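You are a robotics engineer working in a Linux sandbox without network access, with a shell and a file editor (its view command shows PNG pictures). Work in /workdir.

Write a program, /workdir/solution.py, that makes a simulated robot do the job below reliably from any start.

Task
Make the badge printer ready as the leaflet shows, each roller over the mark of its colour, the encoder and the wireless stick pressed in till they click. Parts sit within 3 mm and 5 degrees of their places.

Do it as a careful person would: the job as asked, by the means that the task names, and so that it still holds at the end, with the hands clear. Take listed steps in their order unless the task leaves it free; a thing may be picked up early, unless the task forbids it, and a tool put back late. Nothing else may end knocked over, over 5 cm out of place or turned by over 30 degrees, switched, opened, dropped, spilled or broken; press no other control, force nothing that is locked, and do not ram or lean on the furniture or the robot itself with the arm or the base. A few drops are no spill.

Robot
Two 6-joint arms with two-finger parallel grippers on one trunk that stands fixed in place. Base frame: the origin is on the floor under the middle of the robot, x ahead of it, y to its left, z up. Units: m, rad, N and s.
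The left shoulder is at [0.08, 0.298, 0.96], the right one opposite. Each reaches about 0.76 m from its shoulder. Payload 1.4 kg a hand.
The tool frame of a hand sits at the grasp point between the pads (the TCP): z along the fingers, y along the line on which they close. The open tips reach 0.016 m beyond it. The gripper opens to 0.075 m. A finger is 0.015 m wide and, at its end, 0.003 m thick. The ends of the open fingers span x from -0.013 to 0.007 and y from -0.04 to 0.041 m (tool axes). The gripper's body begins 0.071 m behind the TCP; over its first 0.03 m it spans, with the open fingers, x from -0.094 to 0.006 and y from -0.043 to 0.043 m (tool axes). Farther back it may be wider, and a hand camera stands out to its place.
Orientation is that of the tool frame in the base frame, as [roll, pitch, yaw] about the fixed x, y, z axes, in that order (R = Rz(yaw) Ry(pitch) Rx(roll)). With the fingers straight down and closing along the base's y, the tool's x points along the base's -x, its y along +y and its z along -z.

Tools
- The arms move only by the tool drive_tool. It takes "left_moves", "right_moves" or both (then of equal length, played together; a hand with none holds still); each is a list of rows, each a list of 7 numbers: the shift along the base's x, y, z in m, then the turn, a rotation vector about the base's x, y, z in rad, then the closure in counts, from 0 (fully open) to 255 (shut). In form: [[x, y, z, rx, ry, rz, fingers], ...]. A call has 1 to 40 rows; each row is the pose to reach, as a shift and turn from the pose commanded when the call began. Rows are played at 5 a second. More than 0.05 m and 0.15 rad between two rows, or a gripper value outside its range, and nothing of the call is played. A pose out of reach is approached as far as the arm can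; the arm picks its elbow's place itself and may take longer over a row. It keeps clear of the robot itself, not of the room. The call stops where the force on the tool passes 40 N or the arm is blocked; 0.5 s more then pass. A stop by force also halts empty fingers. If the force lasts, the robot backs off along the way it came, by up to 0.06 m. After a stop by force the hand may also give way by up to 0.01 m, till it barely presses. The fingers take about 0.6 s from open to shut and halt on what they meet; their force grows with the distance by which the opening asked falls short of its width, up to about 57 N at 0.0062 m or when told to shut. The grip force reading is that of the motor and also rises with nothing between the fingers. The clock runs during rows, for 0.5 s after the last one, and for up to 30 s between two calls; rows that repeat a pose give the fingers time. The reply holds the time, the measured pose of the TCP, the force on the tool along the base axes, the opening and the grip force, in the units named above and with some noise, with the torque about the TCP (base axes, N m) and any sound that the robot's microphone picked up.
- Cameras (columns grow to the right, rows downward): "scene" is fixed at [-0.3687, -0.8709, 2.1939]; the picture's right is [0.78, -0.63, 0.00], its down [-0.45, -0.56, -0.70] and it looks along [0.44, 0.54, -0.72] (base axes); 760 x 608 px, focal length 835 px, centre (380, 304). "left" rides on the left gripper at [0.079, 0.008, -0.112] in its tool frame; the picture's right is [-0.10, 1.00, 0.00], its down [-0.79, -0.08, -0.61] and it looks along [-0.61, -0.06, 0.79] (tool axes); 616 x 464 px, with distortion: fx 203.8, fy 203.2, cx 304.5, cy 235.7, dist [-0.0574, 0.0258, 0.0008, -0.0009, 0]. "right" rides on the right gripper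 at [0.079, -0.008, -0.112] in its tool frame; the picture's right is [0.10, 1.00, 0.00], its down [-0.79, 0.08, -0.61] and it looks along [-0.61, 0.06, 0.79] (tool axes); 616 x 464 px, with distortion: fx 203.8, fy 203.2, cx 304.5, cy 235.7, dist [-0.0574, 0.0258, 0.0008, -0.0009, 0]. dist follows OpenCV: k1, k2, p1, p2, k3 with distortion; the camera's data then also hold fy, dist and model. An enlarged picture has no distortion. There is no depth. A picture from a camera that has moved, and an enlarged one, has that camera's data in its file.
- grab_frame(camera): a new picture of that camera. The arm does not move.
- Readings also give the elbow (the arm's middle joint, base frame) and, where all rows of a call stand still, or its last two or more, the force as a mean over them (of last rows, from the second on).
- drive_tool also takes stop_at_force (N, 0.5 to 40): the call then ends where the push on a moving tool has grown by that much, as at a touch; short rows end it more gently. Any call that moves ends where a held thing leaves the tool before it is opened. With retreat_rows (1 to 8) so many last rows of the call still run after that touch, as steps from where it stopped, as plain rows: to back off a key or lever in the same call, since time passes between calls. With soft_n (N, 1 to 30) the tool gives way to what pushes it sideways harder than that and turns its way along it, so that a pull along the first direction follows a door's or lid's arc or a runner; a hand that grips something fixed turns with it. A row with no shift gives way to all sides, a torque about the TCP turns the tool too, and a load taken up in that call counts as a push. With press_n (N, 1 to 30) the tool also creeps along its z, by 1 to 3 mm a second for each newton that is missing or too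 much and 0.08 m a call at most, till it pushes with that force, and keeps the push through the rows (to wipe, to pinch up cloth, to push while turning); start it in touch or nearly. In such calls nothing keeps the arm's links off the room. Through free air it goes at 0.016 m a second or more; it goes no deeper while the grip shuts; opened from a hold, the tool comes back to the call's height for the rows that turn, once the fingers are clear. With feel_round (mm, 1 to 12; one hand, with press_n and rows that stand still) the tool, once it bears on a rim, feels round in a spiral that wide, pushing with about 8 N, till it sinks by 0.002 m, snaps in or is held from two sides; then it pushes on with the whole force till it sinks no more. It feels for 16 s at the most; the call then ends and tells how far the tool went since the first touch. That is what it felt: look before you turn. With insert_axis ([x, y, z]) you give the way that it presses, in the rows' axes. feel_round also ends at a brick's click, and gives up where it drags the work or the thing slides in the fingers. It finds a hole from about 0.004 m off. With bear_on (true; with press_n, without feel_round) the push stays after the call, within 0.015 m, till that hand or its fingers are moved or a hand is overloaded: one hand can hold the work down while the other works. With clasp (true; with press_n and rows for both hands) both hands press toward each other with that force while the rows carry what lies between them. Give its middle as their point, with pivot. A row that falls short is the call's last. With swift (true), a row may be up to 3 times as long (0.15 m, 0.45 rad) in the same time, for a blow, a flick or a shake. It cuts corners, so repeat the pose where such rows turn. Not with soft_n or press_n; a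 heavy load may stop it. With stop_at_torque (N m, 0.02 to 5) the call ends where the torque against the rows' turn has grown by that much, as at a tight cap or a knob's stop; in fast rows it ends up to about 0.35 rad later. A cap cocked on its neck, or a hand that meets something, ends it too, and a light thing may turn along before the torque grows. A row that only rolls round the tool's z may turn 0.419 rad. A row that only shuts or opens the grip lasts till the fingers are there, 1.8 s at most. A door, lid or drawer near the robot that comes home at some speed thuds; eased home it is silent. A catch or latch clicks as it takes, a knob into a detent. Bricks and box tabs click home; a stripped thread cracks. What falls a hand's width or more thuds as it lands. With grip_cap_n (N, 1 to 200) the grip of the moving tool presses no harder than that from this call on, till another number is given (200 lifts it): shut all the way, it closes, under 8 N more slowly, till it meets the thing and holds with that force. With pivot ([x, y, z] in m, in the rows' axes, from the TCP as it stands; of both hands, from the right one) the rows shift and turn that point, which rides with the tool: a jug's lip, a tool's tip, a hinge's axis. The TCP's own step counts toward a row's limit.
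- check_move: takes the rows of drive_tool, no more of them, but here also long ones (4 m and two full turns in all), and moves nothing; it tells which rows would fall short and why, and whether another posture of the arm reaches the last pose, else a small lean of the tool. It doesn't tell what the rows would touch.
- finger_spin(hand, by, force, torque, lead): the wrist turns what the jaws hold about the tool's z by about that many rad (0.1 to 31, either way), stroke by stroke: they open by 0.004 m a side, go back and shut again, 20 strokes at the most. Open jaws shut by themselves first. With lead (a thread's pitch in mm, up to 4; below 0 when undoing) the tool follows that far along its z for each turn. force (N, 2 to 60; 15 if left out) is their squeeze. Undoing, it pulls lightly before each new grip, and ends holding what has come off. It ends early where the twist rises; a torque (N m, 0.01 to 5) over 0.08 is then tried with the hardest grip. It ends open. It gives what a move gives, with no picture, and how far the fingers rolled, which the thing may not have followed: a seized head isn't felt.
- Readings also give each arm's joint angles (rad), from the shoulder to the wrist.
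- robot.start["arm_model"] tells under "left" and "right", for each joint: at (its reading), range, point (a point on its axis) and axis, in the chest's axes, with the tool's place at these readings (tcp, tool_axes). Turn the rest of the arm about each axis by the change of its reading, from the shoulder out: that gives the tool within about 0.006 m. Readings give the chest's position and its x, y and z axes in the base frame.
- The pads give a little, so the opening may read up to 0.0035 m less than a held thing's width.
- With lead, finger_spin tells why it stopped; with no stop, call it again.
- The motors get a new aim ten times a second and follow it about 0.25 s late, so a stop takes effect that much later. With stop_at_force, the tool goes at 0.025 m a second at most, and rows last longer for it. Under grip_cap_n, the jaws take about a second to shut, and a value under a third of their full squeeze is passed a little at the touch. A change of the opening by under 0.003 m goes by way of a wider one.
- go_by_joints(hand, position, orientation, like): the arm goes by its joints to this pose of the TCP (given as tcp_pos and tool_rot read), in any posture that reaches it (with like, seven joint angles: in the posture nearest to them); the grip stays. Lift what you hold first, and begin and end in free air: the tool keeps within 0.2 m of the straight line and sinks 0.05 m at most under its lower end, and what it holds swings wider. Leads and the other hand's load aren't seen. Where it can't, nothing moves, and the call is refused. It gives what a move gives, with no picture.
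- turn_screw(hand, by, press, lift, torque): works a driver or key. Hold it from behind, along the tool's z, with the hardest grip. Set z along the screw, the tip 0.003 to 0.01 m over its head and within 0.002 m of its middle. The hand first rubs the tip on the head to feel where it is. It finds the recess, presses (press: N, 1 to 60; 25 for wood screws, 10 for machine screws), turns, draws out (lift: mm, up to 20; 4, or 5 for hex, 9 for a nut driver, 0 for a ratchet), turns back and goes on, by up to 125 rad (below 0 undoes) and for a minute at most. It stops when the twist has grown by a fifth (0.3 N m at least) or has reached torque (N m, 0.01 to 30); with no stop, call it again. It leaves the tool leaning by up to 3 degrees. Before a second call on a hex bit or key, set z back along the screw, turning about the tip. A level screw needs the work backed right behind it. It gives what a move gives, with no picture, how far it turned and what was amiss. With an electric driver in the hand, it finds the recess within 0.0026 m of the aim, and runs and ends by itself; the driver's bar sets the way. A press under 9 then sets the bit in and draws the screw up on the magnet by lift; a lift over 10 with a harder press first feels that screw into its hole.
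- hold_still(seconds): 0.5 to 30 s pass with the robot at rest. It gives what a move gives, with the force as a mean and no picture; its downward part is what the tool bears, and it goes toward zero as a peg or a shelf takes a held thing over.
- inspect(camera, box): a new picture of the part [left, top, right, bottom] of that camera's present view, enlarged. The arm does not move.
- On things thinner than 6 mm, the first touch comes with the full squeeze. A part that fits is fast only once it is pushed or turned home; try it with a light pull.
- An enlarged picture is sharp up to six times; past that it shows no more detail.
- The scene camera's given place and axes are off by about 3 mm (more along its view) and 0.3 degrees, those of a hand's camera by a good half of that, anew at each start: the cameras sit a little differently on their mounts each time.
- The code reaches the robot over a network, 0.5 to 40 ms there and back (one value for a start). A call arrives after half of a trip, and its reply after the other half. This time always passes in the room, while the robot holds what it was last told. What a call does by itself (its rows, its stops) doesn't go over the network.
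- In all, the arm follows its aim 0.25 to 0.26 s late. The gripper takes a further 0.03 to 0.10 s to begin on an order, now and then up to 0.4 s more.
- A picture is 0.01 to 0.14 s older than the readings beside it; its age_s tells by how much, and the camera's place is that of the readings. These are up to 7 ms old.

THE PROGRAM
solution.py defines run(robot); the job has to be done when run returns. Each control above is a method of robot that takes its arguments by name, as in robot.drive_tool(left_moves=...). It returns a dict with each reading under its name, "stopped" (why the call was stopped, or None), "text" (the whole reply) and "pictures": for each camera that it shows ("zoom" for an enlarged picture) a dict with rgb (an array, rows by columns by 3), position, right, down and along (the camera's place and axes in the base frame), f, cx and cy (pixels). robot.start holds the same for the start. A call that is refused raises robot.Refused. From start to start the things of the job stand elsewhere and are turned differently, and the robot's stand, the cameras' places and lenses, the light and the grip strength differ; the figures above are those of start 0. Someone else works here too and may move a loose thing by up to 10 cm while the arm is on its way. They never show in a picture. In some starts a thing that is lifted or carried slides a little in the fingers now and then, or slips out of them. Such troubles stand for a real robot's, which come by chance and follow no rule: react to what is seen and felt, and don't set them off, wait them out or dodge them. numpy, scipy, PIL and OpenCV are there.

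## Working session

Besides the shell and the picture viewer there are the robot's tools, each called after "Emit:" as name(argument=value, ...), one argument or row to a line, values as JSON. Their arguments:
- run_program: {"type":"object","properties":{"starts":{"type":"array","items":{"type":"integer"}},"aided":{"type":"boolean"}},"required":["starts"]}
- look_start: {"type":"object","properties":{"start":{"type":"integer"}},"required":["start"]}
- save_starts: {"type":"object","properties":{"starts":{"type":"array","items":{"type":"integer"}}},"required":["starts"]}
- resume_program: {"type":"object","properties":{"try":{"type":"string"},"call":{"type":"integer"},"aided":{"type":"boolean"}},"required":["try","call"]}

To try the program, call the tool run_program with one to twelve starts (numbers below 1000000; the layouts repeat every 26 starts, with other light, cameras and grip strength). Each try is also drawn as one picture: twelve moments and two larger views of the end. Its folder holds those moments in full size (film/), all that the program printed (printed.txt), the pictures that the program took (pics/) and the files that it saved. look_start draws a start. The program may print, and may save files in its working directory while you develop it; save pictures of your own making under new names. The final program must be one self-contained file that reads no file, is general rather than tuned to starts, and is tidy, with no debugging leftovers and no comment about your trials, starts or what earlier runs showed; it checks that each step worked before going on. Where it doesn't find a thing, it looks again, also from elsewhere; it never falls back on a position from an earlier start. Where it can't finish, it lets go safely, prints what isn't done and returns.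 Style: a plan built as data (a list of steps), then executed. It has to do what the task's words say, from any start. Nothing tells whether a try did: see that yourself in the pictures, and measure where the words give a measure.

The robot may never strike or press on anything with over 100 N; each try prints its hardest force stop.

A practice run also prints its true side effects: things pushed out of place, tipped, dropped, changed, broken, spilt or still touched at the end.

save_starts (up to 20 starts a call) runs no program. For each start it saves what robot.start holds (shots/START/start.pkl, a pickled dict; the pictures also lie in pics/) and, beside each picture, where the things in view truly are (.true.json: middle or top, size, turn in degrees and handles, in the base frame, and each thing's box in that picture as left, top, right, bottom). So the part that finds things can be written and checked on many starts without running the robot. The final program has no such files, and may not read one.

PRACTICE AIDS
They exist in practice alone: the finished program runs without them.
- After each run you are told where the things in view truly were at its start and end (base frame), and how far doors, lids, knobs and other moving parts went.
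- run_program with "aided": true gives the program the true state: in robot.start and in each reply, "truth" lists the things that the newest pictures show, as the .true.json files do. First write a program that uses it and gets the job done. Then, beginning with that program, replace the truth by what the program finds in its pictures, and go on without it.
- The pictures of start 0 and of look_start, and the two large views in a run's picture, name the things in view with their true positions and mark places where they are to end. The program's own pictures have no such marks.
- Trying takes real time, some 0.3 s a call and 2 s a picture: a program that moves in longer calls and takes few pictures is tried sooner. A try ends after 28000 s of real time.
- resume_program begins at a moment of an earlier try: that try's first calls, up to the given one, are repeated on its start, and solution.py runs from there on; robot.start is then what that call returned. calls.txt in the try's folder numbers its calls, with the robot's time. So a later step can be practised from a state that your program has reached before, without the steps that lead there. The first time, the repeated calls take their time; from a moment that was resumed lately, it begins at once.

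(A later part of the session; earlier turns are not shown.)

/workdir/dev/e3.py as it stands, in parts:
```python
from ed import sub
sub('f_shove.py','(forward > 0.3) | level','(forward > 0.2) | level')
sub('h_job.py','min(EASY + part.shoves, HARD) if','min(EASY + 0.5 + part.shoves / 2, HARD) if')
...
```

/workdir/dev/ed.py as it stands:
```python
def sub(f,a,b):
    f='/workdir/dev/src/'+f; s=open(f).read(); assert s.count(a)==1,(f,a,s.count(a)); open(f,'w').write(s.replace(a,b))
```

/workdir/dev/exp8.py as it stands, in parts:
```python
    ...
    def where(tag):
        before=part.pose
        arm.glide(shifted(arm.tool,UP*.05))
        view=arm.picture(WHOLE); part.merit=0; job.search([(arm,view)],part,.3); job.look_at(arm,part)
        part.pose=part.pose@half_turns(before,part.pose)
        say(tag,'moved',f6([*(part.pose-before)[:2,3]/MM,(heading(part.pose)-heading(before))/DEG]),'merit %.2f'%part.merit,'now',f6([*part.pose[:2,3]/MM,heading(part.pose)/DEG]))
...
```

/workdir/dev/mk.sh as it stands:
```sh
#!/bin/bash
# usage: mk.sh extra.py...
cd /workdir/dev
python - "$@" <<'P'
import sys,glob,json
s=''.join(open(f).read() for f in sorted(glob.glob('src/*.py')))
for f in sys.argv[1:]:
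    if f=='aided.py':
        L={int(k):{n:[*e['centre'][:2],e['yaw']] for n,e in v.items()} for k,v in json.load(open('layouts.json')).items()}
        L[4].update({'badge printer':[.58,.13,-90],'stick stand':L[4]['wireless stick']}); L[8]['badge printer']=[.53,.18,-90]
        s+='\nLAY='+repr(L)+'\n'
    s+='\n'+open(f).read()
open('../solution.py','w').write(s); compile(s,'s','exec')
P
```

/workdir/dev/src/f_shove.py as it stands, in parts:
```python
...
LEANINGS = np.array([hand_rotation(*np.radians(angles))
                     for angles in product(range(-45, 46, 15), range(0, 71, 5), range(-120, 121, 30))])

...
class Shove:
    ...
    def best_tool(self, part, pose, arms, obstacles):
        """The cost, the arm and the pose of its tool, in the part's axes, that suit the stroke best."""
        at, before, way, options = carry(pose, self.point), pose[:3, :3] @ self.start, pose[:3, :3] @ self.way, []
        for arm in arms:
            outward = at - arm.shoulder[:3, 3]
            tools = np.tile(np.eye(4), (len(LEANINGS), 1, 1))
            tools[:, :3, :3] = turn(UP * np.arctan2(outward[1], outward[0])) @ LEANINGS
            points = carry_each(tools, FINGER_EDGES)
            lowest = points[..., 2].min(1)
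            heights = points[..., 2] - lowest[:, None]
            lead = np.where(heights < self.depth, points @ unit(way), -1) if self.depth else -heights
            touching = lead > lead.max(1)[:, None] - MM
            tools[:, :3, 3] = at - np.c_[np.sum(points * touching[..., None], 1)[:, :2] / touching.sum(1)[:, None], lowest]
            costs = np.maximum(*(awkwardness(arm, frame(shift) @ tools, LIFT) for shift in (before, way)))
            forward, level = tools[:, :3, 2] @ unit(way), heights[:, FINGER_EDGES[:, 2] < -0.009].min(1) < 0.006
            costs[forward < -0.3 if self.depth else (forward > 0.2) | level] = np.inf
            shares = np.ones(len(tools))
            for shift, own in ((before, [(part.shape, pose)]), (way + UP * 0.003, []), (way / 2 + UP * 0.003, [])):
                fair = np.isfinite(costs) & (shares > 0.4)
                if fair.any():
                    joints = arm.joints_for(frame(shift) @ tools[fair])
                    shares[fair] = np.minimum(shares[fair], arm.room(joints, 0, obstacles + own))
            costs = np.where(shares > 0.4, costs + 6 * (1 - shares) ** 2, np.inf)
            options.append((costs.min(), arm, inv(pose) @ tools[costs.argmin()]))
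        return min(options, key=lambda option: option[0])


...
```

```bash
cd /workdir/dev; cat > e4.py <<'E'
from ed import sub
sub('f_shove.py','range(-45, 46, 15), range(0, 71, 5), range(-120, 121, 30)','range(-45, 46, 15), np.arange(0, 71, 2.5), range(-120, 121, 30)')
sub('f_shove.py','(shares > 0.4)','(shares > 0.3)')
sub('f_shove.py','np.where(shares > 0.4,','np.where(shares > 0.3,')
E
python e4.py; ./mk.sh devlog.py; (timeout 400 python t58.py 11 encoder 0 1 2 3 > o1.txt 2>&1 & (timeout 400 python t58.py 7 'card stack' 0 1) > o2.txt 2>&1; wait); cat o1.txt o2.txt
```

```text
seed 0
  at [0.69 0.33] 51 top [-5. -3. 20.] [ 5. 30.] tilt 35 [ 2. 69. 34. 43.  8. 42.] 15s
  at [0.69 0.37] 48 top [-5. -3. 20.] [ 6. 29.] tilt 35 [ 1. 69. 37. 39. -2. 56.] 14s
  at [0.7 0.4] 50 top [-11.  -3.  20.] [13. 69.] tilt 43 [ 9. 66. 44. 28. 10. 41.] 3s
  end [0.71 0.48] L6.4 w34 t55d/b44>t55d/b100 up2 skew 2s
seed 1
  at [0.69 0.33] 51 top [-5. -3. 20.] [ 5. 30.] tilt 35 [ 2. 69. 34. 43.  8. 42.] 16s
  at [0.69 0.37] 57 top [-5. -3. 20.] [ 4. 70.] tilt 35 [ 1. 70. 35. 40. -2. 56.] 7s
  end [0.69 0.44] L7.1 w30 t55d/b34>t55d/b106 up2 + L1.5 w18 t20d/b51>t20d/b46 up2 2s
seed 2
  at [0.69 0.33] 51 top [-5. -3. 20.] [ 5. 30.] tilt 35 [ 2. 70. 33. 43.  8. 42.] 18s
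  at [0.69 0.36] 53 top [-5. -3. 20.] [ 8. 70.] tilt 35 [ 1. 70. 35. 40. -2. 56.] 9s
  end [0.7  0.44] L9.0 w33 t55d/b35>t55d/b106 up2 skew + L1.5 w18 t20d/b51>t20d/b46 up2 3s
seed 3
  at [0.69 0.33] 51 top [-5. -3. 20.] [ 5. 30.] tilt 35 [ 2. 69. 34. 43.  8. 42.] 14s
  at [0.69 0.37] 48 top [-5. -3. 20.] [ 6. 29.] tilt 35 [ 1. 69. 37. 39. -2. 56.] 8s
  at [0.69 0.41] 50 top [-5. -3. 20.] [ 5. 30.] tilt 40 [ 9. 69. 37. 35. 10. 42.] 5s
  end [0.7  0.45] L9.9 w35 t55d/b28>t55d/b106 up2 skew + L1.5 w18 t20d/b51>t20d/b46 up2 2s
seed 0
  at [ 0.72 -0.17] -8 top [  0. -12.  20.] [-10. -69.] tilt 32 [  8.  75.  26.  47.   7. 101.] 17s
  at [ 0.7  -0.25] -11 top [-3.  5. 20.] [ 10. -28.] tilt 48 [  2.  66.  46.  22. -13. -12.] 19s
  at [ 0.72 -0.29] -9 side [-19. -43.   8.] [ 6. 39.] tilt 40 [ -5.  66.  48.  31. -20. -86.] 11s
  at [ 0.73 -0.25] -22 top [ 0.  6. 20.] [-26. -65.] tilt 52 [ -4.  73.  44.  13. -18.  75.] 10s
  end [ 0.7  -0.32] R10.6 w61 t56d/b30>t55d/b32 up2 skew 34s
seed 1
  at [ 0.71 -0.17] -8 top [ -3. -12.  20.] [ 11. -28.] tilt 52 [  4.  72.  36.  25. -28. -24.] 36s
  at [ 0.73 -0.21] -2 top [ 0.  6. 20.] [ -2. -70.] tilt 45 [  6.  73.  34.  33. -22. -84.] 11s
  at [ 0.72 -0.29] 4 side [-27.  30.   8.] [40.  3.] tilt 48 [ -4.  66.  59.  10. -17.  74.] 13s
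  at [ 0.76 -0.29] -16 top [ 5.  3. 20.] [-68. -17.] tilt 52 [ 0. 73. 45. 10. 11. 99.] 7s
  end [ 0.68 -0.31] R8.4 w61 t51d/b42>t50d/b33 up2 skew 17s
```

Emit:
run_program(
  starts=[111,115,20,21],
)

```text
start 111: the program ran to its end; ended at 1140 s after 499 calls; force stops 0; side effects: none; picture: runs/028_start111/film.png
truly, at the start (base frame, m): feed roller middle [0.431, 0.06, 0.757], turned -116.0 degrees; cleaning roller middle [0.452, 0.103, 0.757], turned -116.0 degrees; ribbon cassette middle [0.486, 0.288, 0.754], turned -27.0 degrees; printer hood middle [0.664, 0.257, 0.78], turned -90.0 degrees; card hopper middle [0.388, -0.383, 0.766], turned -63.0 degrees; blank card stack middle [0.716, -0.174, 0.75], turned -98.0 degrees; card weight middle [0.52, -0.39, 0.75], turned -15.0 degrees; hopper lid middle [0.424, -0.235, 0.751], turned 84.0 degrees; card catcher middle [0.653, -0.386, 0.754], turned 151.0 degrees; card encoder middle [0.569, -0.293, 0.75], turned 157.0 degrees; wireless stick middle [0.468, -0.107, 0.769], turned -89.0 degrees; roller rest middle [0.441, 0.081, 0.752], turned -116.0 degrees
truly, at the end (base frame, m): feed roller middle [0.581, -0.044, 0.815], turned -90.0 degrees; cleaning roller middle [0.58, -0.096, 0.815], turned -90.0 degrees; ribbon cassette middle [0.58, -0.071, 0.843], turned -90.0 degrees; printer hood middle [0.581, -0.07, 0.842], turned -90.0 degrees; card hopper middle [0.58, -0.201, 0.828], turned -90.0 degrees; blank card stack middle [0.58, -0.202, 0.816], turned -91.0 degrees; card weight middle [0.581, -0.2, 0.836], turned -90.0 degrees; hopper lid middle [0.58, -0.2, 0.859], turned 90.0 degrees; card catcher middle [0.58, 0.06, 0.816], turned -90.0 degrees; wireless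 stick middle [0.531, 0.06, 0.821], turned -89.0 degrees
t454 encoder: it has been moved
t1131 The printer is ready.

start 115: the program ran to its end; ended at 232 s after 83 calls; force stops 0; side effects: none; picture: runs/028_start115/film.png
truly, at the start (base frame, m): feed roller middle [0.439, 0.416, 0.757], turned -97.0 degrees; cleaning roller middle [0.445, 0.464, 0.757], turned -97.0 degrees; ribbon cassette middle [0.42, 0.267, 0.754], turned -31.0 degrees; printer hood middle [0.406, 0.604, 0.78], turned -121.0 degrees; card hopper middle [0.431, -0.27, 0.766], turned -169.0 degrees; blank card stack middle [0.594, -0.031, 0.75], turned -3.0 degrees; card weight middle [0.597, -0.149, 0.75], turned 60.0 degrees; hopper lid middle [0.382, 0.046, 0.751], turned 42.0 degrees; card catcher middle [0.419, -0.144, 0.754], turned 55.0 degrees; card encoder middle [0.686, 0.33, 0.75], turned -39.0 degrees; wireless stick middle [0.408, 0.171, 0.769], turned -85.0 degrees; stick stand middle [0.408, 0.171, 0.749], turned -85.0 degrees; badge printer middle [0.58, 0.23, 0.79], turned -90.0 degrees; roller rest middle [0.442, 0.44, 0.752], turned -97.0 degrees
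truly, at the end (base frame, m): feed roller middle [0.581, 0.256, 0.815], turned -90.0 degrees; cleaning roller middle [0.58, 0.204, 0.815], turned -90.0 degrees; ribbon cassette middle [0.42, 0.267, 0.754], turned -31.0 degrees; printer hood middle [0.406, 0.604, 0.78], turned -121.0 degrees; card hopper middle [0.431, -0.27, 0.766], turned -169.0 degrees; blank card stack middle [0.594, -0.031, 0.75], turned -3.0 degrees; card weight middle [0.597, -0.149, 0.75], turned 60.0 degrees; hopper lid middle [0.382, 0.046, 0.751], turned 42.0 degrees; card catcher middle [0.419, -0.144, 0.754], turned 55.0 degrees; card encoder middle [0.685, 0.332, 0.75], turned -46.0 degrees; wireless stick middle [0.408, 0.171, 0.769], turned -85.0 degrees; roller rest middle [0.443, 0.441, 0.752], turned -98.0 degrees; stick stand middle [0.408, 0.171, 0.749], turned -85.0 degrees
t212 Stopped: no grasp reaches it. Not done: press the encoder in till it clicks; put the ribbon cassette in; put t

start 20: the program ran to its end; ended at 824 s after 363 calls; force stops 0; side effects: none; picture: runs/028_start20/film.png
truly, at the start (base frame, m): feed roller middle [0.384, 0.32, 0.757], turned -56.0 degrees; cleaning roller middle [0.358, 0.36, 0.757], turned -56.0 degrees; ribbon cassette middle [0.369, 0.521, 0.754], turned 114.0 degrees; printer hood middle [0.555, 0.646, 0.78], turned -153.0 degrees; card hopper middle [0.407, -0.239, 0.766], turned 148.0 degrees; blank card stack middle [0.603, -0.07, 0.75], turned 10.0 degrees; card weight middle [0.419, -0.088, 0.75], turned 163.0 degrees; hopper lid middle [0.307, 0.144, 0.751], turned 101.0 degrees; card catcher middle [0.649, -0.225, 0.754], turned -35.0 degrees; card encoder middle [0.422, 0.004, 0.75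], turned 134.0 degrees; wireless stick middle [0.421, 0.101, 0.769], turned -110.0 degrees; stick stand middle [0.421, 0.101, 0.749], turned -110.0 degrees; roller rest middle [0.371, 0.339, 0.752], turned -56.0 degrees; badge printer middle [0.53, 0.23, 0.79], turned -90.0 degrees
truly, at the end (base frame, m): feed roller middle [0.53, 0.256, 0.815], turned -90.0 degrees; cleaning roller middle [0.53, 0.203, 0.815], turned -90.0 degrees; ribbon cassette middle [0.53, 0.23, 0.843], turned -90.0 degrees; printer hood middle [0.53, 0.23, 0.842], turned -90.0 degrees; card hopper middle [0.53, 0.099, 0.828], turned 90.0 degrees; card weight middle [0.53, 0.099, 0.836], turned -90.0 degrees; hopper lid middle [0.53, 0.099, 0.859], turned -90.0 degrees; card catcher middle [0.53, 0.36, 0.816], turned 90.0 degrees; card encoder middle [0.53, 0.23, 0.812], turned 89.0 degrees; wireless stick middle [0.481, 0.36, 0.821], turned 92.0 degrees; roller rest middle [0.371, 0.339, 0.752], turned -57.0 degrees; badge printer middle [0.53, 0.23, 0.79], turned -90.0 degrees
t818 The printer is ready.

start 21: the program ran to its end; ended at 439 s after 179 calls; force stops 0; side effects: none; picture: runs/028_start21/film.png
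truly, at the start (base frame, m): feed roller middle [0.498, 0.133, 0.757], turned -97.0 degrees; cleaning roller middle [0.504, 0.18, 0.757], turned -97.0 degrees; ribbon cassette middle [0.552, 0.349, 0.754], turned -110.0 degrees; printer hood middle [0.75, 0.368, 0.78], turned 98.0 degrees; card hopper middle [0.619, -0.377, 0.766], turned -77.0 degrees; blank card stack middle [0.484, -0.288, 0.75], turned 118.0 degrees; card weight middle [0.408, -0.117, 0.75], turned 96.0 degrees; hopper lid middle [0.489, -0.414, 0.751], turned -180.0 degrees; card catcher middle [0.728, -0.323, 0.754], turned -7.0 degrees; card encoder middle [0.401, 0.08, 0.75], turned 73.0 degrees; wireless stick middle [0.478, -0.009, 0.769], turned -102.0 degrees; roller rest middle [0.501, 0.156, 0.752], turned -97.0 degrees
truly, at the end (base frame, m): feed roller middle [0.63, 0.006, 0.815], turned -90.0 degrees; cleaning roller middle [0.631, -0.046, 0.815], turned -90.0 degrees; ribbon cassette middle [0.63, -0.02, 0.843], turned -90.0 degrees; printer hood middle [0.631, -0.021, 0.842], turned 90.0 degrees; card hopper middle [0.63, -0.152, 0.828], turned -89.0 degrees; blank card stack middle [0.484, -0.288, 0.75], turned 118.0 degrees; card weight middle [0.408, -0.117, 0.75], turned 96.0 degrees; hopper lid middle [0.489, -0.414, 0.751], turned -180.0 degrees; card catcher middle [0.728, -0.323, 0.754], turned -7.0 degrees; card encoder middle [0.63, -0.02, 0.812], turned 91.0 degrees; wireless stick middle [0.478, -0.009, 0.769], turned -102.0 degrees
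t403 Stopped: no grasp reaches it. Not done: put the blank cards into the hopper; lay the weight on the cards; put
```

```bash
cd /workdir/runs; for r in 028_start111 028_start21; do echo == $r; grep -E "^(PLAN|SAY|SHOVE|DONE)|!!" $r/log.txt | cut -c1-180; done; echo; sed -n '/^SHOVE/,$p' 028_start115/log.txt | grep -vE "^ *$" | cut -c1-200 | awk '/^PLAN feed/{skip=1} /^DONE cleaning/{skip=0} !skip' | head -60
```

```text
== 028_start111
SHOVE card stack right top from [715.6 -192.1 169.6] to [703.0 -260.9 169.6] at [-0.0 -5.6 20.0] tilt34 [  9.  74.  32.  41.   6. 102.] c20 12s
SHOVED [710.6 -269.5 167.5]
SHOVE card stack right top from [710.6 -269.5 167.5] to [731.6 -336.2 167.5] at [2.8 -4.8 20.0] tilt42 [  3.  68.  43.  32. -21. -84.] c33 6s
SHOVED [734.2 -348.4 165.2]
SHOVE card stack right side from [734.2 -348.4 165.2] to [761.0 -362.9 147.1] at [27.0 -30.1 8.0] tilt44 [-4. 67. 54. 14. -3. 88.] c45 2s
SHOVED [759.0 -359.6 140.5]
SHOVE card stack right top from [759.0 -359.6 140.5] to [748.5 -331.5 140.5] at [-4.8 2.8 20.0] tilt52 [-5. 74. 42. 12. 11. 99.] c56 4s
SHOVED [758.1 -356.3 140.3]
SHOVE card stack right top from [758.1 -356.3 140.3] to [747.7 -328.1 140.3] at [-4.8 2.8 20.0] tilt52 [ -4.  74.  43.  11.  11. 100.] c68 5s
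SHOVED [758.2 -352.6 140.6]
SHOVE card stack right top from [758.2 -352.6 140.6] to [747.7 -324.5 140.6] at [-4.8 2.8 20.0] tilt52 [ -4.  74.  43.  11.  11. 100.] c78 4s
SHOVED [758.5 -350.4 140.6]
SHOVE card stack right top from [758.5 -350.4 140.6] to [747.9 -322.4 140.6] at [-4.8 2.8 20.0] tilt57 [ -3.  74.  43.   7. -13. -67.] c89 5s
SHOVED [757.4 -342.6 141.2]
SHOVE card stack right top from [757.4 -342.6 141.2] to [746.6 -314.7 141.2] at [-4.8 2.8 20.0] tilt57 [ -2.  73.  44.   6. -13. -67.] c101 6s
SHOVED [756.3 -341.6 141.0]
PLAN feed roller right cost1.1 w22 gap 39 tilt35d q[51 61 48 62 33 75] -> tilt35d q[28 57 46 46 15 25] to [590.5 -62.3 813.4]  c113 0.4s
DONE feed roller True [0.1 -0.0 0.1 0.0 0.0 -0.0] t355
PLAN cleaning roller left cost3.5 w16 gap 34 tilt5d q[-27  58  54  69  -3  -1] -> tilt5d q[-39  61  50  70  -4 -18] to [411.3 -2.2 747.9]  c136 2.4s
PLAN cleaning roller right cost0.9 w16 gap 34 tilt30d q[48 47 75 46 27 67] -> tilt30d q[23 54 48 50 11 21] to [589.0 -113.1 813.7]  c153 0.4s
DONE cleaning roller True [0.1 -0.4 0.0 -0.0 -0.0 0.1] t444
PLAN encoder right cost1.9 w18 gap 36 tilt35d q[ -6  57  56  56 -33 -69] -> tilt35d q[26 53 52 44 14 24] to [589.6 -86.2 801.0]  c178 0.2s
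SAY encoder: it has been moved
PLAN encoder right cost1.9 w18 gap 36 tilt35d q[ -9  44  81  45 -34 -71] -> tilt35d q[26 53 53 43 14 23] to [589.4 -86.2 801.1]  c184 0.3s
   !! ['heard: snap']
DONE encoder True [-0.1 0.0 -0.0 0.0 -0.0 -0.2] t506
PLAN ribbon cassette left cost4.3 w29 gap 47 tilt50d q[-15  38 102  30 -51 -71] -> tilt50d q[-37  59  43  39 -30 -27] to [589.3 -85.7 828.2]  c214 3.6s
DONE ribbon cassette True [0.1 -0.2 -0.2 -0.0 -0.1 0.4] t567
PLAN hood left cost2.6 w56 gap 74 tilt65d q[ -6  52  79 -11  -9  -4] -> tilt65d q[-44  57  50  20 -41 -23] to [589.4 -85.3 798.4]  c243 0.9s
DONE hood True [0.0 0.0 -0.2 0.0 -0.1 -0.2] t621
PLAN hopper right cost0.9 w2 gap 19 tilt25d q[-24  26 104  33 -19 -47] -> tilt25d q[ 6 47 55 54  2  7] to [585.2 -216.1 798.6]  c272 0.6s
DONE hopper True [0.5 0.1 -0.1 -0.1 -0.0 -0.0] t678
SHOVE card stack right top from [758.1 -342.2 141.1] to [747.3 -314.2 141.1] at [-4.8 2.8 20.0] tilt52 [-7. 76. 39. 13. -4. 88.] c300 7s
SHOVED [759.2 -340.8 141.7]
SHOVE card stack right top from [759.2 -340.8 141.7] to [748.1 -313.0 141.7] at [-4.8 2.8 20.0] tilt52 [-7. 76. 39. 13. -4. 88.] c311 7s
SHOVED [758.8 -336.4 141.8]
PLAN card stack right cost16.6 w61 gap 68 skew-17/-10 tilt56d q[ -9  79  27  26 -30 -35] -> tilt35u q[-16  60  50  67 -35  97] to [586.3 -302.2 783.0] STAND c323 13.1s
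PLAN card stack right cost4.9 w54 gap 72 tilt55d q[-16  47  80  46 -55 -81] -> tilt35u q[ -4  64  32  82 -36  87] to [585.5 -215.5 843.8]  c342 17.0s
DONE card stack True [-0.3 0.6 -0.1 -0.0 -0.0 -0.2] t861
PLAN card weight right cost0.4 w28 gap 46 tilt25d q[-15  55  58  67 -25 -89] -> tilt25d q[11 49 51 56  5 12] to [585.6 -215.1 821.8]  c366 0.3s
DONE card weight True [0.8 0.5 0.4 0.0 0.0 -0.0] t913
PLAN hopper lid right cost0.4 w36 gap 54 tilt25d q[ 12  27 111  18   7  17] -> tilt25d q[11 48 47 61  5 12] to [585.5 -214.9 844.9]  c392 0.4s
DONE hopper lid True [-0.4 -0.2 0.1 -0.0 -0.0 -0.2] t963
PLAN catcher right cost4.8 w60 gap 75 tilt30d q[-5 62 47 44 11 22] -> tilt30d q[ 26  30 107  20 -20 -38] to [411.3 -77.2 740.0]  c421 12.7s
PLAN catcher left cost1.3 w3 gap 20 tilt35d q[-45  45  84  23 -16 -20] -> tilt35d q[-23  54  51  47 -16 -20] to [593.7 45.9 798.9]  c438 0.4s
DONE catcher True [0.3 -0.3 0.0 -0.0 -0.0 -0.3] t1060
PLAN wireless stick right cost1.3 w18 gap 36 tilt45d q[ 31  32 108   0  20  23] -> tilt45d q[43 55 49 40 28 35] to [545.8 47.4 799.2]  c462 0.3s
   !! ['heard: snap']
DONE wireless stick True [-0.2 0.1 -0.3 0.0 -0.0 0.0] t1131
SAY The printer is ready.
== 028_start21
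PLAN feed roller left cost2.3 w22 gap 39 tilt50d q[-26  36 113 -19 -14 -11] -> tilt50d q[-33  60  46  28 -25 -22] to [636.5 3.2 814.1]  c26 0.3s
DONE feed roller True [-0.1 -0.2 -0.0 0.0 -0.0 -0.3] t130
PLAN cleaning roller left cost3.6 w16 gap 34 tilt55d q[-19  35 122 -33 -10  -6] -> tilt55d q[-39  65  39  26 -31 -24] to [635.8 -48.4 814.1]  c50 1.1s
DONE cleaning roller True [0.0 -0.1 0.1 0.0 0.0 -0.2] t173
PLAN encoder right cost3.5 w18 gap 36 tilt50d q[59 56 64 46 48 69] -> tilt50d q[30 61 44 31 23 21] to [635.9 -22.5 801.2]  c71 0.6s
   !! ['heard: snap']
DONE encoder True [0.1 0.1 -0.0 -0.0 0.0 0.2] t243
PLAN ribbon cassette left cost4.2 w29 gap 47 tilt50d q[18 45 93 -2 27 27] -> tilt50d q[-31  55  50  29 -23 -20] to [635.9 -21.5 828.3]  c105 1.9s
DONE ribbon cassette True [-0.1 0.1 -0.2 -0.0 0.1 0.6] t295
PLAN hood left cost2.3 w56 gap 74 tilt60d q[ 5 65 46  7 -3 -1] -> tilt60d q[-37  55  50  19 -31 -20] to [635.8 -21.1 798.4]  c126 0.8s
DONE hood True [0.2 -0.0 -0.4 0.0 -0.1 -0.1] t354
PLAN hopper right cost1.5 w2 gap 19 tilt35d q[-15  60  47  42 -16 -23] -> tilt35d q[11 54 46 47  6 10] to [635.9 -151.8 798.3]  c156 0.5s
DONE hopper True [0.1 -0.0 -0.1 -0.1 -0.0 0.2] t403
PLAN card stack none
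PLAN card stack none
PLAN card stack none
PLAN card stack none
PLAN card stack none
PLAN card stack none
PLAN card stack none
PLAN card stack none
PLAN card stack none
PLAN card stack none
PLAN card stack none
PLAN card stack none
PLAN card stack none
SAY Stopped: no grasp reaches it. Not done: put the blank cards into the hopper; lay the weight on the cards; put the lid on the hopper; stand the catcher in its place; press the w

SHOVE encoder left top from [694.3 310.3 49.9] to [699.6 339.8 49.9] at [-4.8 -2.8 20.0] tilt32 [  6.  68.  40.  42.   1. -86.] c26 12s
  r p28 dq[-70.0 -38.1 56.1 2.9 -5.7 72.1] miss[0.1 -0.4 0.5 0.2 0.1 0.3] mm[-1.8 2.6 -0.5] gap0.0 t102 c28 
  l p28 dq[8.5 24.6 -4.0 -26.0 4.2 -173.0] miss[-0.1 0.3 -0.4 0.4 -0.3 0.2] mm[-0.6 -0.3 -1.9] gap0.0 t110 c30 
    pic17 encoder q0.51 n25 d[5.8 1.6 -4.5 0.3 0.1 0.1] sd[2.6 2.6 2.0 0.4 0.3 2.7]
    pic17 encoder q0.57 n28 d[6.5 1.6 -5.4 0.2 0.1 0.0] sd[4.4 4.4 4.0 0.7 0.7 2.8]
    pic18 encoder q0.52 n6 d[-0.0 0.0 -0.1 0.0 -0.0 0.0] sd[0.6 0.3 0.6 0.3 0.3 0.4]
    pic18 encoder q0.57 n7 d[0.2 0.1 -0.6 0.0 -0.0 -0.0] sd[3.6 3.6 3.6 0.7 0.7 0.7]
  l p8 dq[0.9 3.4 0.9 -4.5 0.5 0.3] miss[0.0 0.4 -0.3 0.3 -0.1 0.3] mm[-0.9 0.6 -2.9] gap0.0 t113 c33 
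    pic19 encoder q0.42 n18 d[1.0 0.5 -1.4 0.0 -0.1 0.0] sd[1.2 1.0 1.0 0.3 0.3 0.4]
    pic19 encoder q0.49 n22 d[1.7 0.6 -2.2 0.3 -0.2 -0.2] sd[3.7 3.7 3.6 0.7 0.7 0.7]
  l p8 dq[0.0 0.3 0.4 -1.1 0.0 -0.2] miss[-0.0 -0.2 0.1 0.2 -0.2 -0.2] mm[-0.2 -0.0 1.0] gap0.0 t115 c35 
  l p4 dq[0.0 0.5 0.0 -0.6 0.2 0.2] miss[-0.1 -0.3 0.1 -0.0 -0.3 0.4] mm[0.1 0.2 1.8] gap0.0 t117 c36 
  l p4 dq[3.0 3.4 -6.6 3.5 1.9 2.1] miss[0.2 0.2 0.5 -1.1 -2.1 -0.3] mm[1.5 8.3 -3.8] gap0.0 t121 c37 
  l p8 dq[0.0 -0.3 -0.1 0.4 0.0 0.0] miss[-0.1 0.0 -0.1 -0.1 0.3 -0.0] mm[0.6 -1.8 0.9] gap0.0 t123 c38 
  l p28 dq[0.0 -4.8 -4.3 9.1 0.0 0.0] miss[0.0 0.2 -0.0 0.2 0.1 0.0] mm[-1.2 -0.4 -2.9] gap0.0 t126 c39 
    pic20 WIDE q0.72 n22 d[3.8 2.2 -1.9 0.1 -0.0 -7.3] sd[13.6 14.0 1.3 0.3 0.3 12.0]
    pic20 WIDE q0.72 n21 d[-9.2 -5.3 -1.9 0.1 0.0 -7.3] sd[13.5 14.0 1.3 0.3 0.3 12.0]
    pic20 WIDE q0.72 n21 d[-22.2 -12.8 -1.9 0.1 0.1 -7.3] sd[13.5 14.0 1.3 0.3 0.3 12.0]
    pic20 encoder q0.80 n24 d[0.4 -0.0 -0.8 0.1 -0.0 -0.0] sd[6.2 7.3 1.3 0.3 0.3 5.0]
SHOVED [696.2 315.2 42.4]
SHOVE none
DONE cleaning roller True [-0.2 0.0 -0.1 -0.0 -0.0 -0.1] t212
SHOVE none
PLAN encoder none
SAY Stopped: no grasp reaches it. Not done: press the encoder in till it clicks; put the ribbon cassette in; put the hood on; stand the hopper in its place; put the blank cards into the hopper; lay th
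  l p28 dq[61.3 -52.0 57.3 4.3 5.5 9.6] miss[-0.1 -0.1 -0.1 -1.3 -0.0 0.1] mm[4.0 4.3 1.2] gap19.6 t232 c83 
```

Emit:
run_program(
  starts=[22,23,24,25],
)

```text
start 22: the program ran to its end; ended at 1103 s after 535 calls; force stops 0; side effects: none; picture: runs/029_start22/film.png
truly, at the start (base frame, m): feed roller middle [0.377, 0.365, 0.757], turned -77.0 degrees; cleaning roller middle [0.367, 0.412, 0.757], turned -77.0 degrees; ribbon cassette middle [0.353, 0.563, 0.754], turned 169.0 degrees; printer hood middle [0.538, 0.535, 0.78], turned -81.0 degrees; card hopper middle [0.534, -0.103, 0.766], turned -41.0 degrees; blank card stack middle [0.41, -0.116, 0.75], turned 21.0 degrees; card weight middle [0.388, -0.315, 0.75], turned -147.0 degrees; hopper lid middle [0.314, 0.128, 0.751], turned 79.0 degrees; card catcher middle [0.533, -0.28, 0.754], turned -114.0 degrees; card encoder middle [0.278, 0.347, 0.75], turned -120.0 degrees; wireless stick middle [0.423, 0.168, 0.769], turned -94.0 degrees; roller rest middle [0.372, 0.388, 0.752], turned -77.0 degrees; stick stand middle [0.423, 0.168, 0.749], turned -94.0 degrees
truly, at the end (base frame, m): feed roller middle [0.531, 0.206, 0.815], turned -90.0 degrees; cleaning roller middle [0.531, 0.154, 0.815], turned -90.0 degrees; ribbon cassette middle [0.53, 0.179, 0.843], turned -90.0 degrees; printer hood middle [0.53, 0.179, 0.842], turned -90.0 degrees; card hopper middle [0.529, 0.049, 0.828], turned -90.0 degrees; blank card stack middle [0.529, 0.049, 0.816], turned -90.0 degrees; card weight middle [0.53, 0.05, 0.836], turned -90.0 degrees; hopper lid middle [0.529, 0.049, 0.859], turned -90.0 degrees; card catcher middle [0.53, 0.309, 0.816], turned -90.0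 degrees; card encoder middle [0.53, 0.18, 0.812], turned -88.0 degrees; wireless stick middle [0.481, 0.31, 0.821], turned 91.0 degrees; roller rest middle [0.372, 0.389, 0.752], turned -77.0 degrees; stick stand middle [0.423, 0.168, 0.749], turned -94.0 degrees
t478 encoder: it does not go in
t1092 The printer is ready.

start 23: the program ran to its end; ended at 904 s after 437 calls; force stops 0; side effects: none; picture: runs/029_start23/film.png
truly, at the start (base frame, m): feed roller middle [0.44, 0.086, 0.757], turned -102.0 degrees; cleaning roller middle [0.45, 0.133, 0.757], turned -102.0 degrees; ribbon cassette middle [0.394, 0.361, 0.754], turned 107.0 degrees; printer hood middle [0.635, 0.254, 0.78], turned -164.0 degrees; card hopper middle [0.451, -0.298, 0.766], turned 76.0 degrees; blank card stack middle [0.382, -0.027, 0.75], turned -37.0 degrees; card weight middle [0.567, -0.378, 0.75], turned 127.0 degrees; hopper lid middle [0.519, -0.539, 0.751], turned -179.0 degrees; card catcher middle [0.724, -0.407, 0.754], turned -147.0 degrees; card encoder middle [0.482, 0.011, 0.75], turned 12.0 degrees; wireless stick middle [0.45, -0.193, 0.769], turned -79.0 degrees; stick stand middle [0.45, -0.193, 0.749], turned -79.0 degrees; badge printer middle [0.58, -0.07, 0.79], turned -90.0 degrees; roller rest middle [0.445, 0.109, 0.752], turned -102.0 degrees
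truly, at the end (base frame, m): feed roller middle [0.579, -0.044, 0.815], turned -90.0 degrees; cleaning roller middle [0.58, -0.097, 0.815], turned -90.0 degrees; ribbon cassette middle [0.58, -0.07, 0.843], turned 90.0 degrees; printer hood middle [0.58, -0.071, 0.842], turned 90.0 degrees; card hopper middle [0.58, -0.201, 0.828], turned 90.0 degrees; blank card stack middle [0.382, -0.027, 0.75], turned -37.0 degrees; card weight middle [0.567, -0.378, 0.75], turned 127.0 degrees; hopper lid middle [0.519, -0.539, 0.751], turned -179.0 degrees; card catcher middle [0.724, -0.407, 0.754], turned -147.0 degrees; card encoder middle [0.58, -0.07, 0.812], turned -89.0 degrees; wireless stick middle [0.45, -0.193, 0.769], turned -79.0 degrees; stick stand middle [0.45, -0.193, 0.749], turned -79.0 degrees
t270 regrasp ribbon cassette
t731 hood: it does not go in
t868 Stopped: no grasp reaches it. Not done: put the blank cards into the hopper; lay the weight on the cards; put

start 24: the program ran to its end; ended at 924 s after 445 calls; force stops 0; side effects: none; picture: runs/029_start24/film.png
truly, at the start (base frame, m): feed roller middle [0.403, 0.328, 0.757], turned -119.0 degrees; cleaning roller middle [0.426, 0.37, 0.757], turned -119.0 degrees; ribbon cassette middle [0.454, 0.54, 0.754], turned -90.0 degrees; printer hood middle [0.727, 0.574, 0.78], turned -147.0 degrees; card hopper middle [0.66, -0.062, 0.766], turned -5.0 degrees; blank card stack middle [0.393, -0.048, 0.75], turned -29.0 degrees; card weight middle [0.501, -0.268, 0.75], turned 89.0 degrees; hopper lid middle [0.393, 0.051, 0.751], turned -174.0 degrees; card catcher middle [0.603, -0.233, 0.754], turned -114.0 degrees; card encoder middle [0.388, 0.207, 0.75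], turned -133.0 degrees; wireless stick middle [0.445, 0.218, 0.769], turned -61.0 degrees; roller rest middle [0.414, 0.348, 0.752], turned -119.0 degrees; stick stand middle [0.445, 0.218, 0.749], turned -61.0 degrees
truly, at the end (base frame, m): cleaning roller middle [0.581, 0.203, 0.815], turned -90.0 degrees; ribbon cassette middle [0.58, 0.23, 0.843], turned -90.0 degrees; printer hood middle [0.58, 0.23, 0.842], turned 90.0 degrees; card hopper middle [0.581, 0.098, 0.828], turned 90.0 degrees; blank card stack middle [0.581, 0.098, 0.816], turned -90.0 degrees; card weight middle [0.582, 0.098, 0.836], turned 90.0 degrees; hopper lid middle [0.581, 0.098, 0.859], turned -90.0 degrees; card catcher middle [0.581, 0.359, 0.816], turned -90.0 degrees; card encoder middle [0.58, 0.23, 0.812], turned -90.0 degrees; wireless stick middle [0.531, 0.359, 0.821], turned 89.0 degrees; roller rest middle [0.415, 0.349, 0.752], turned -119.0 degrees; stick stand middle [0.445, 0.218, 0.749], turned -61.0 degrees
t917 The printer is ready.

start 25: the program ran to its end; ended at 906 s after 393 calls; force stops 0; side effects: none; picture: runs/029_start25/film.png
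truly, at the start (base frame, m): feed roller middle [0.344, 0.206, 0.757], turned -93.0 degrees; cleaning roller middle [0.346, 0.253, 0.757], turned -93.0 degrees; ribbon cassette middle [0.389, 0.414, 0.754], turned 166.0 degrees; printer hood middle [0.573, 0.471, 0.78], turned -103.0 degrees; card hopper middle [0.676, -0.189, 0.766], turned 29.0 degrees; blank card stack middle [0.49, -0.208, 0.75], turned -166.0 degrees; card weight middle [0.389, -0.336, 0.75], turned 160.0 degrees; hopper lid middle [0.32, -0.076, 0.751], turned 45.0 degrees; card catcher middle [0.366, -0.21, 0.754], turned -144.0 degrees; card encoder middle [0.332, 0.059, 0.75], turned 6.0 degrees; wireless stick middle [0.352, 0.12, 0.769], turned -121.0 degrees; stick stand middle [0.352, 0.12, 0.749], turned -121.0 degrees; roller rest middle [0.345, 0.229, 0.752], turned -93.0 degrees; badge printer middle [0.53, 0.08, 0.79], turned -90.0 degrees
truly, at the end (base frame, m): feed roller middle [0.529, 0.106, 0.815], turned -91.0 degrees; cleaning roller middle [0.529, 0.053, 0.815], turned -90.0 degrees; ribbon cassette middle [0.53, 0.079, 0.843], turned -90.0 degrees; printer hood middle [0.53, 0.08, 0.842], turned -90.0 degrees; card hopper middle [0.531, -0.052, 0.828], turned 90.0 degrees; blank card stack middle [0.531, -0.053, 0.816], turned -90.0 degrees; card weight middle [0.531, -0.052, 0.836], turned 90.0 degrees; hopper lid middle [0.53, -0.051, 0.859], turned 90.0 degrees; card catcher middle [0.531, 0.209, 0.816], turned -90.0 degrees; card encoder middle [0.53, 0.08, 0.812], turned -89.0 degrees; wireless stick middle [0.481, 0.209, 0.821], turned 90.0 degrees; roller rest middle [0.348, 0.229, 0.752], turned -94.0 degrees; stick stand middle [0.352, 0.12, 0.749],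 turned -121.0 degrees
t91 feed roller: it slipped out of the fingers
t443 hopper: it has been moved
t505 card stack: it slipped out of the fingers
t745 catcher: it slipped out of the fingers
t899 The printer is ready.
```

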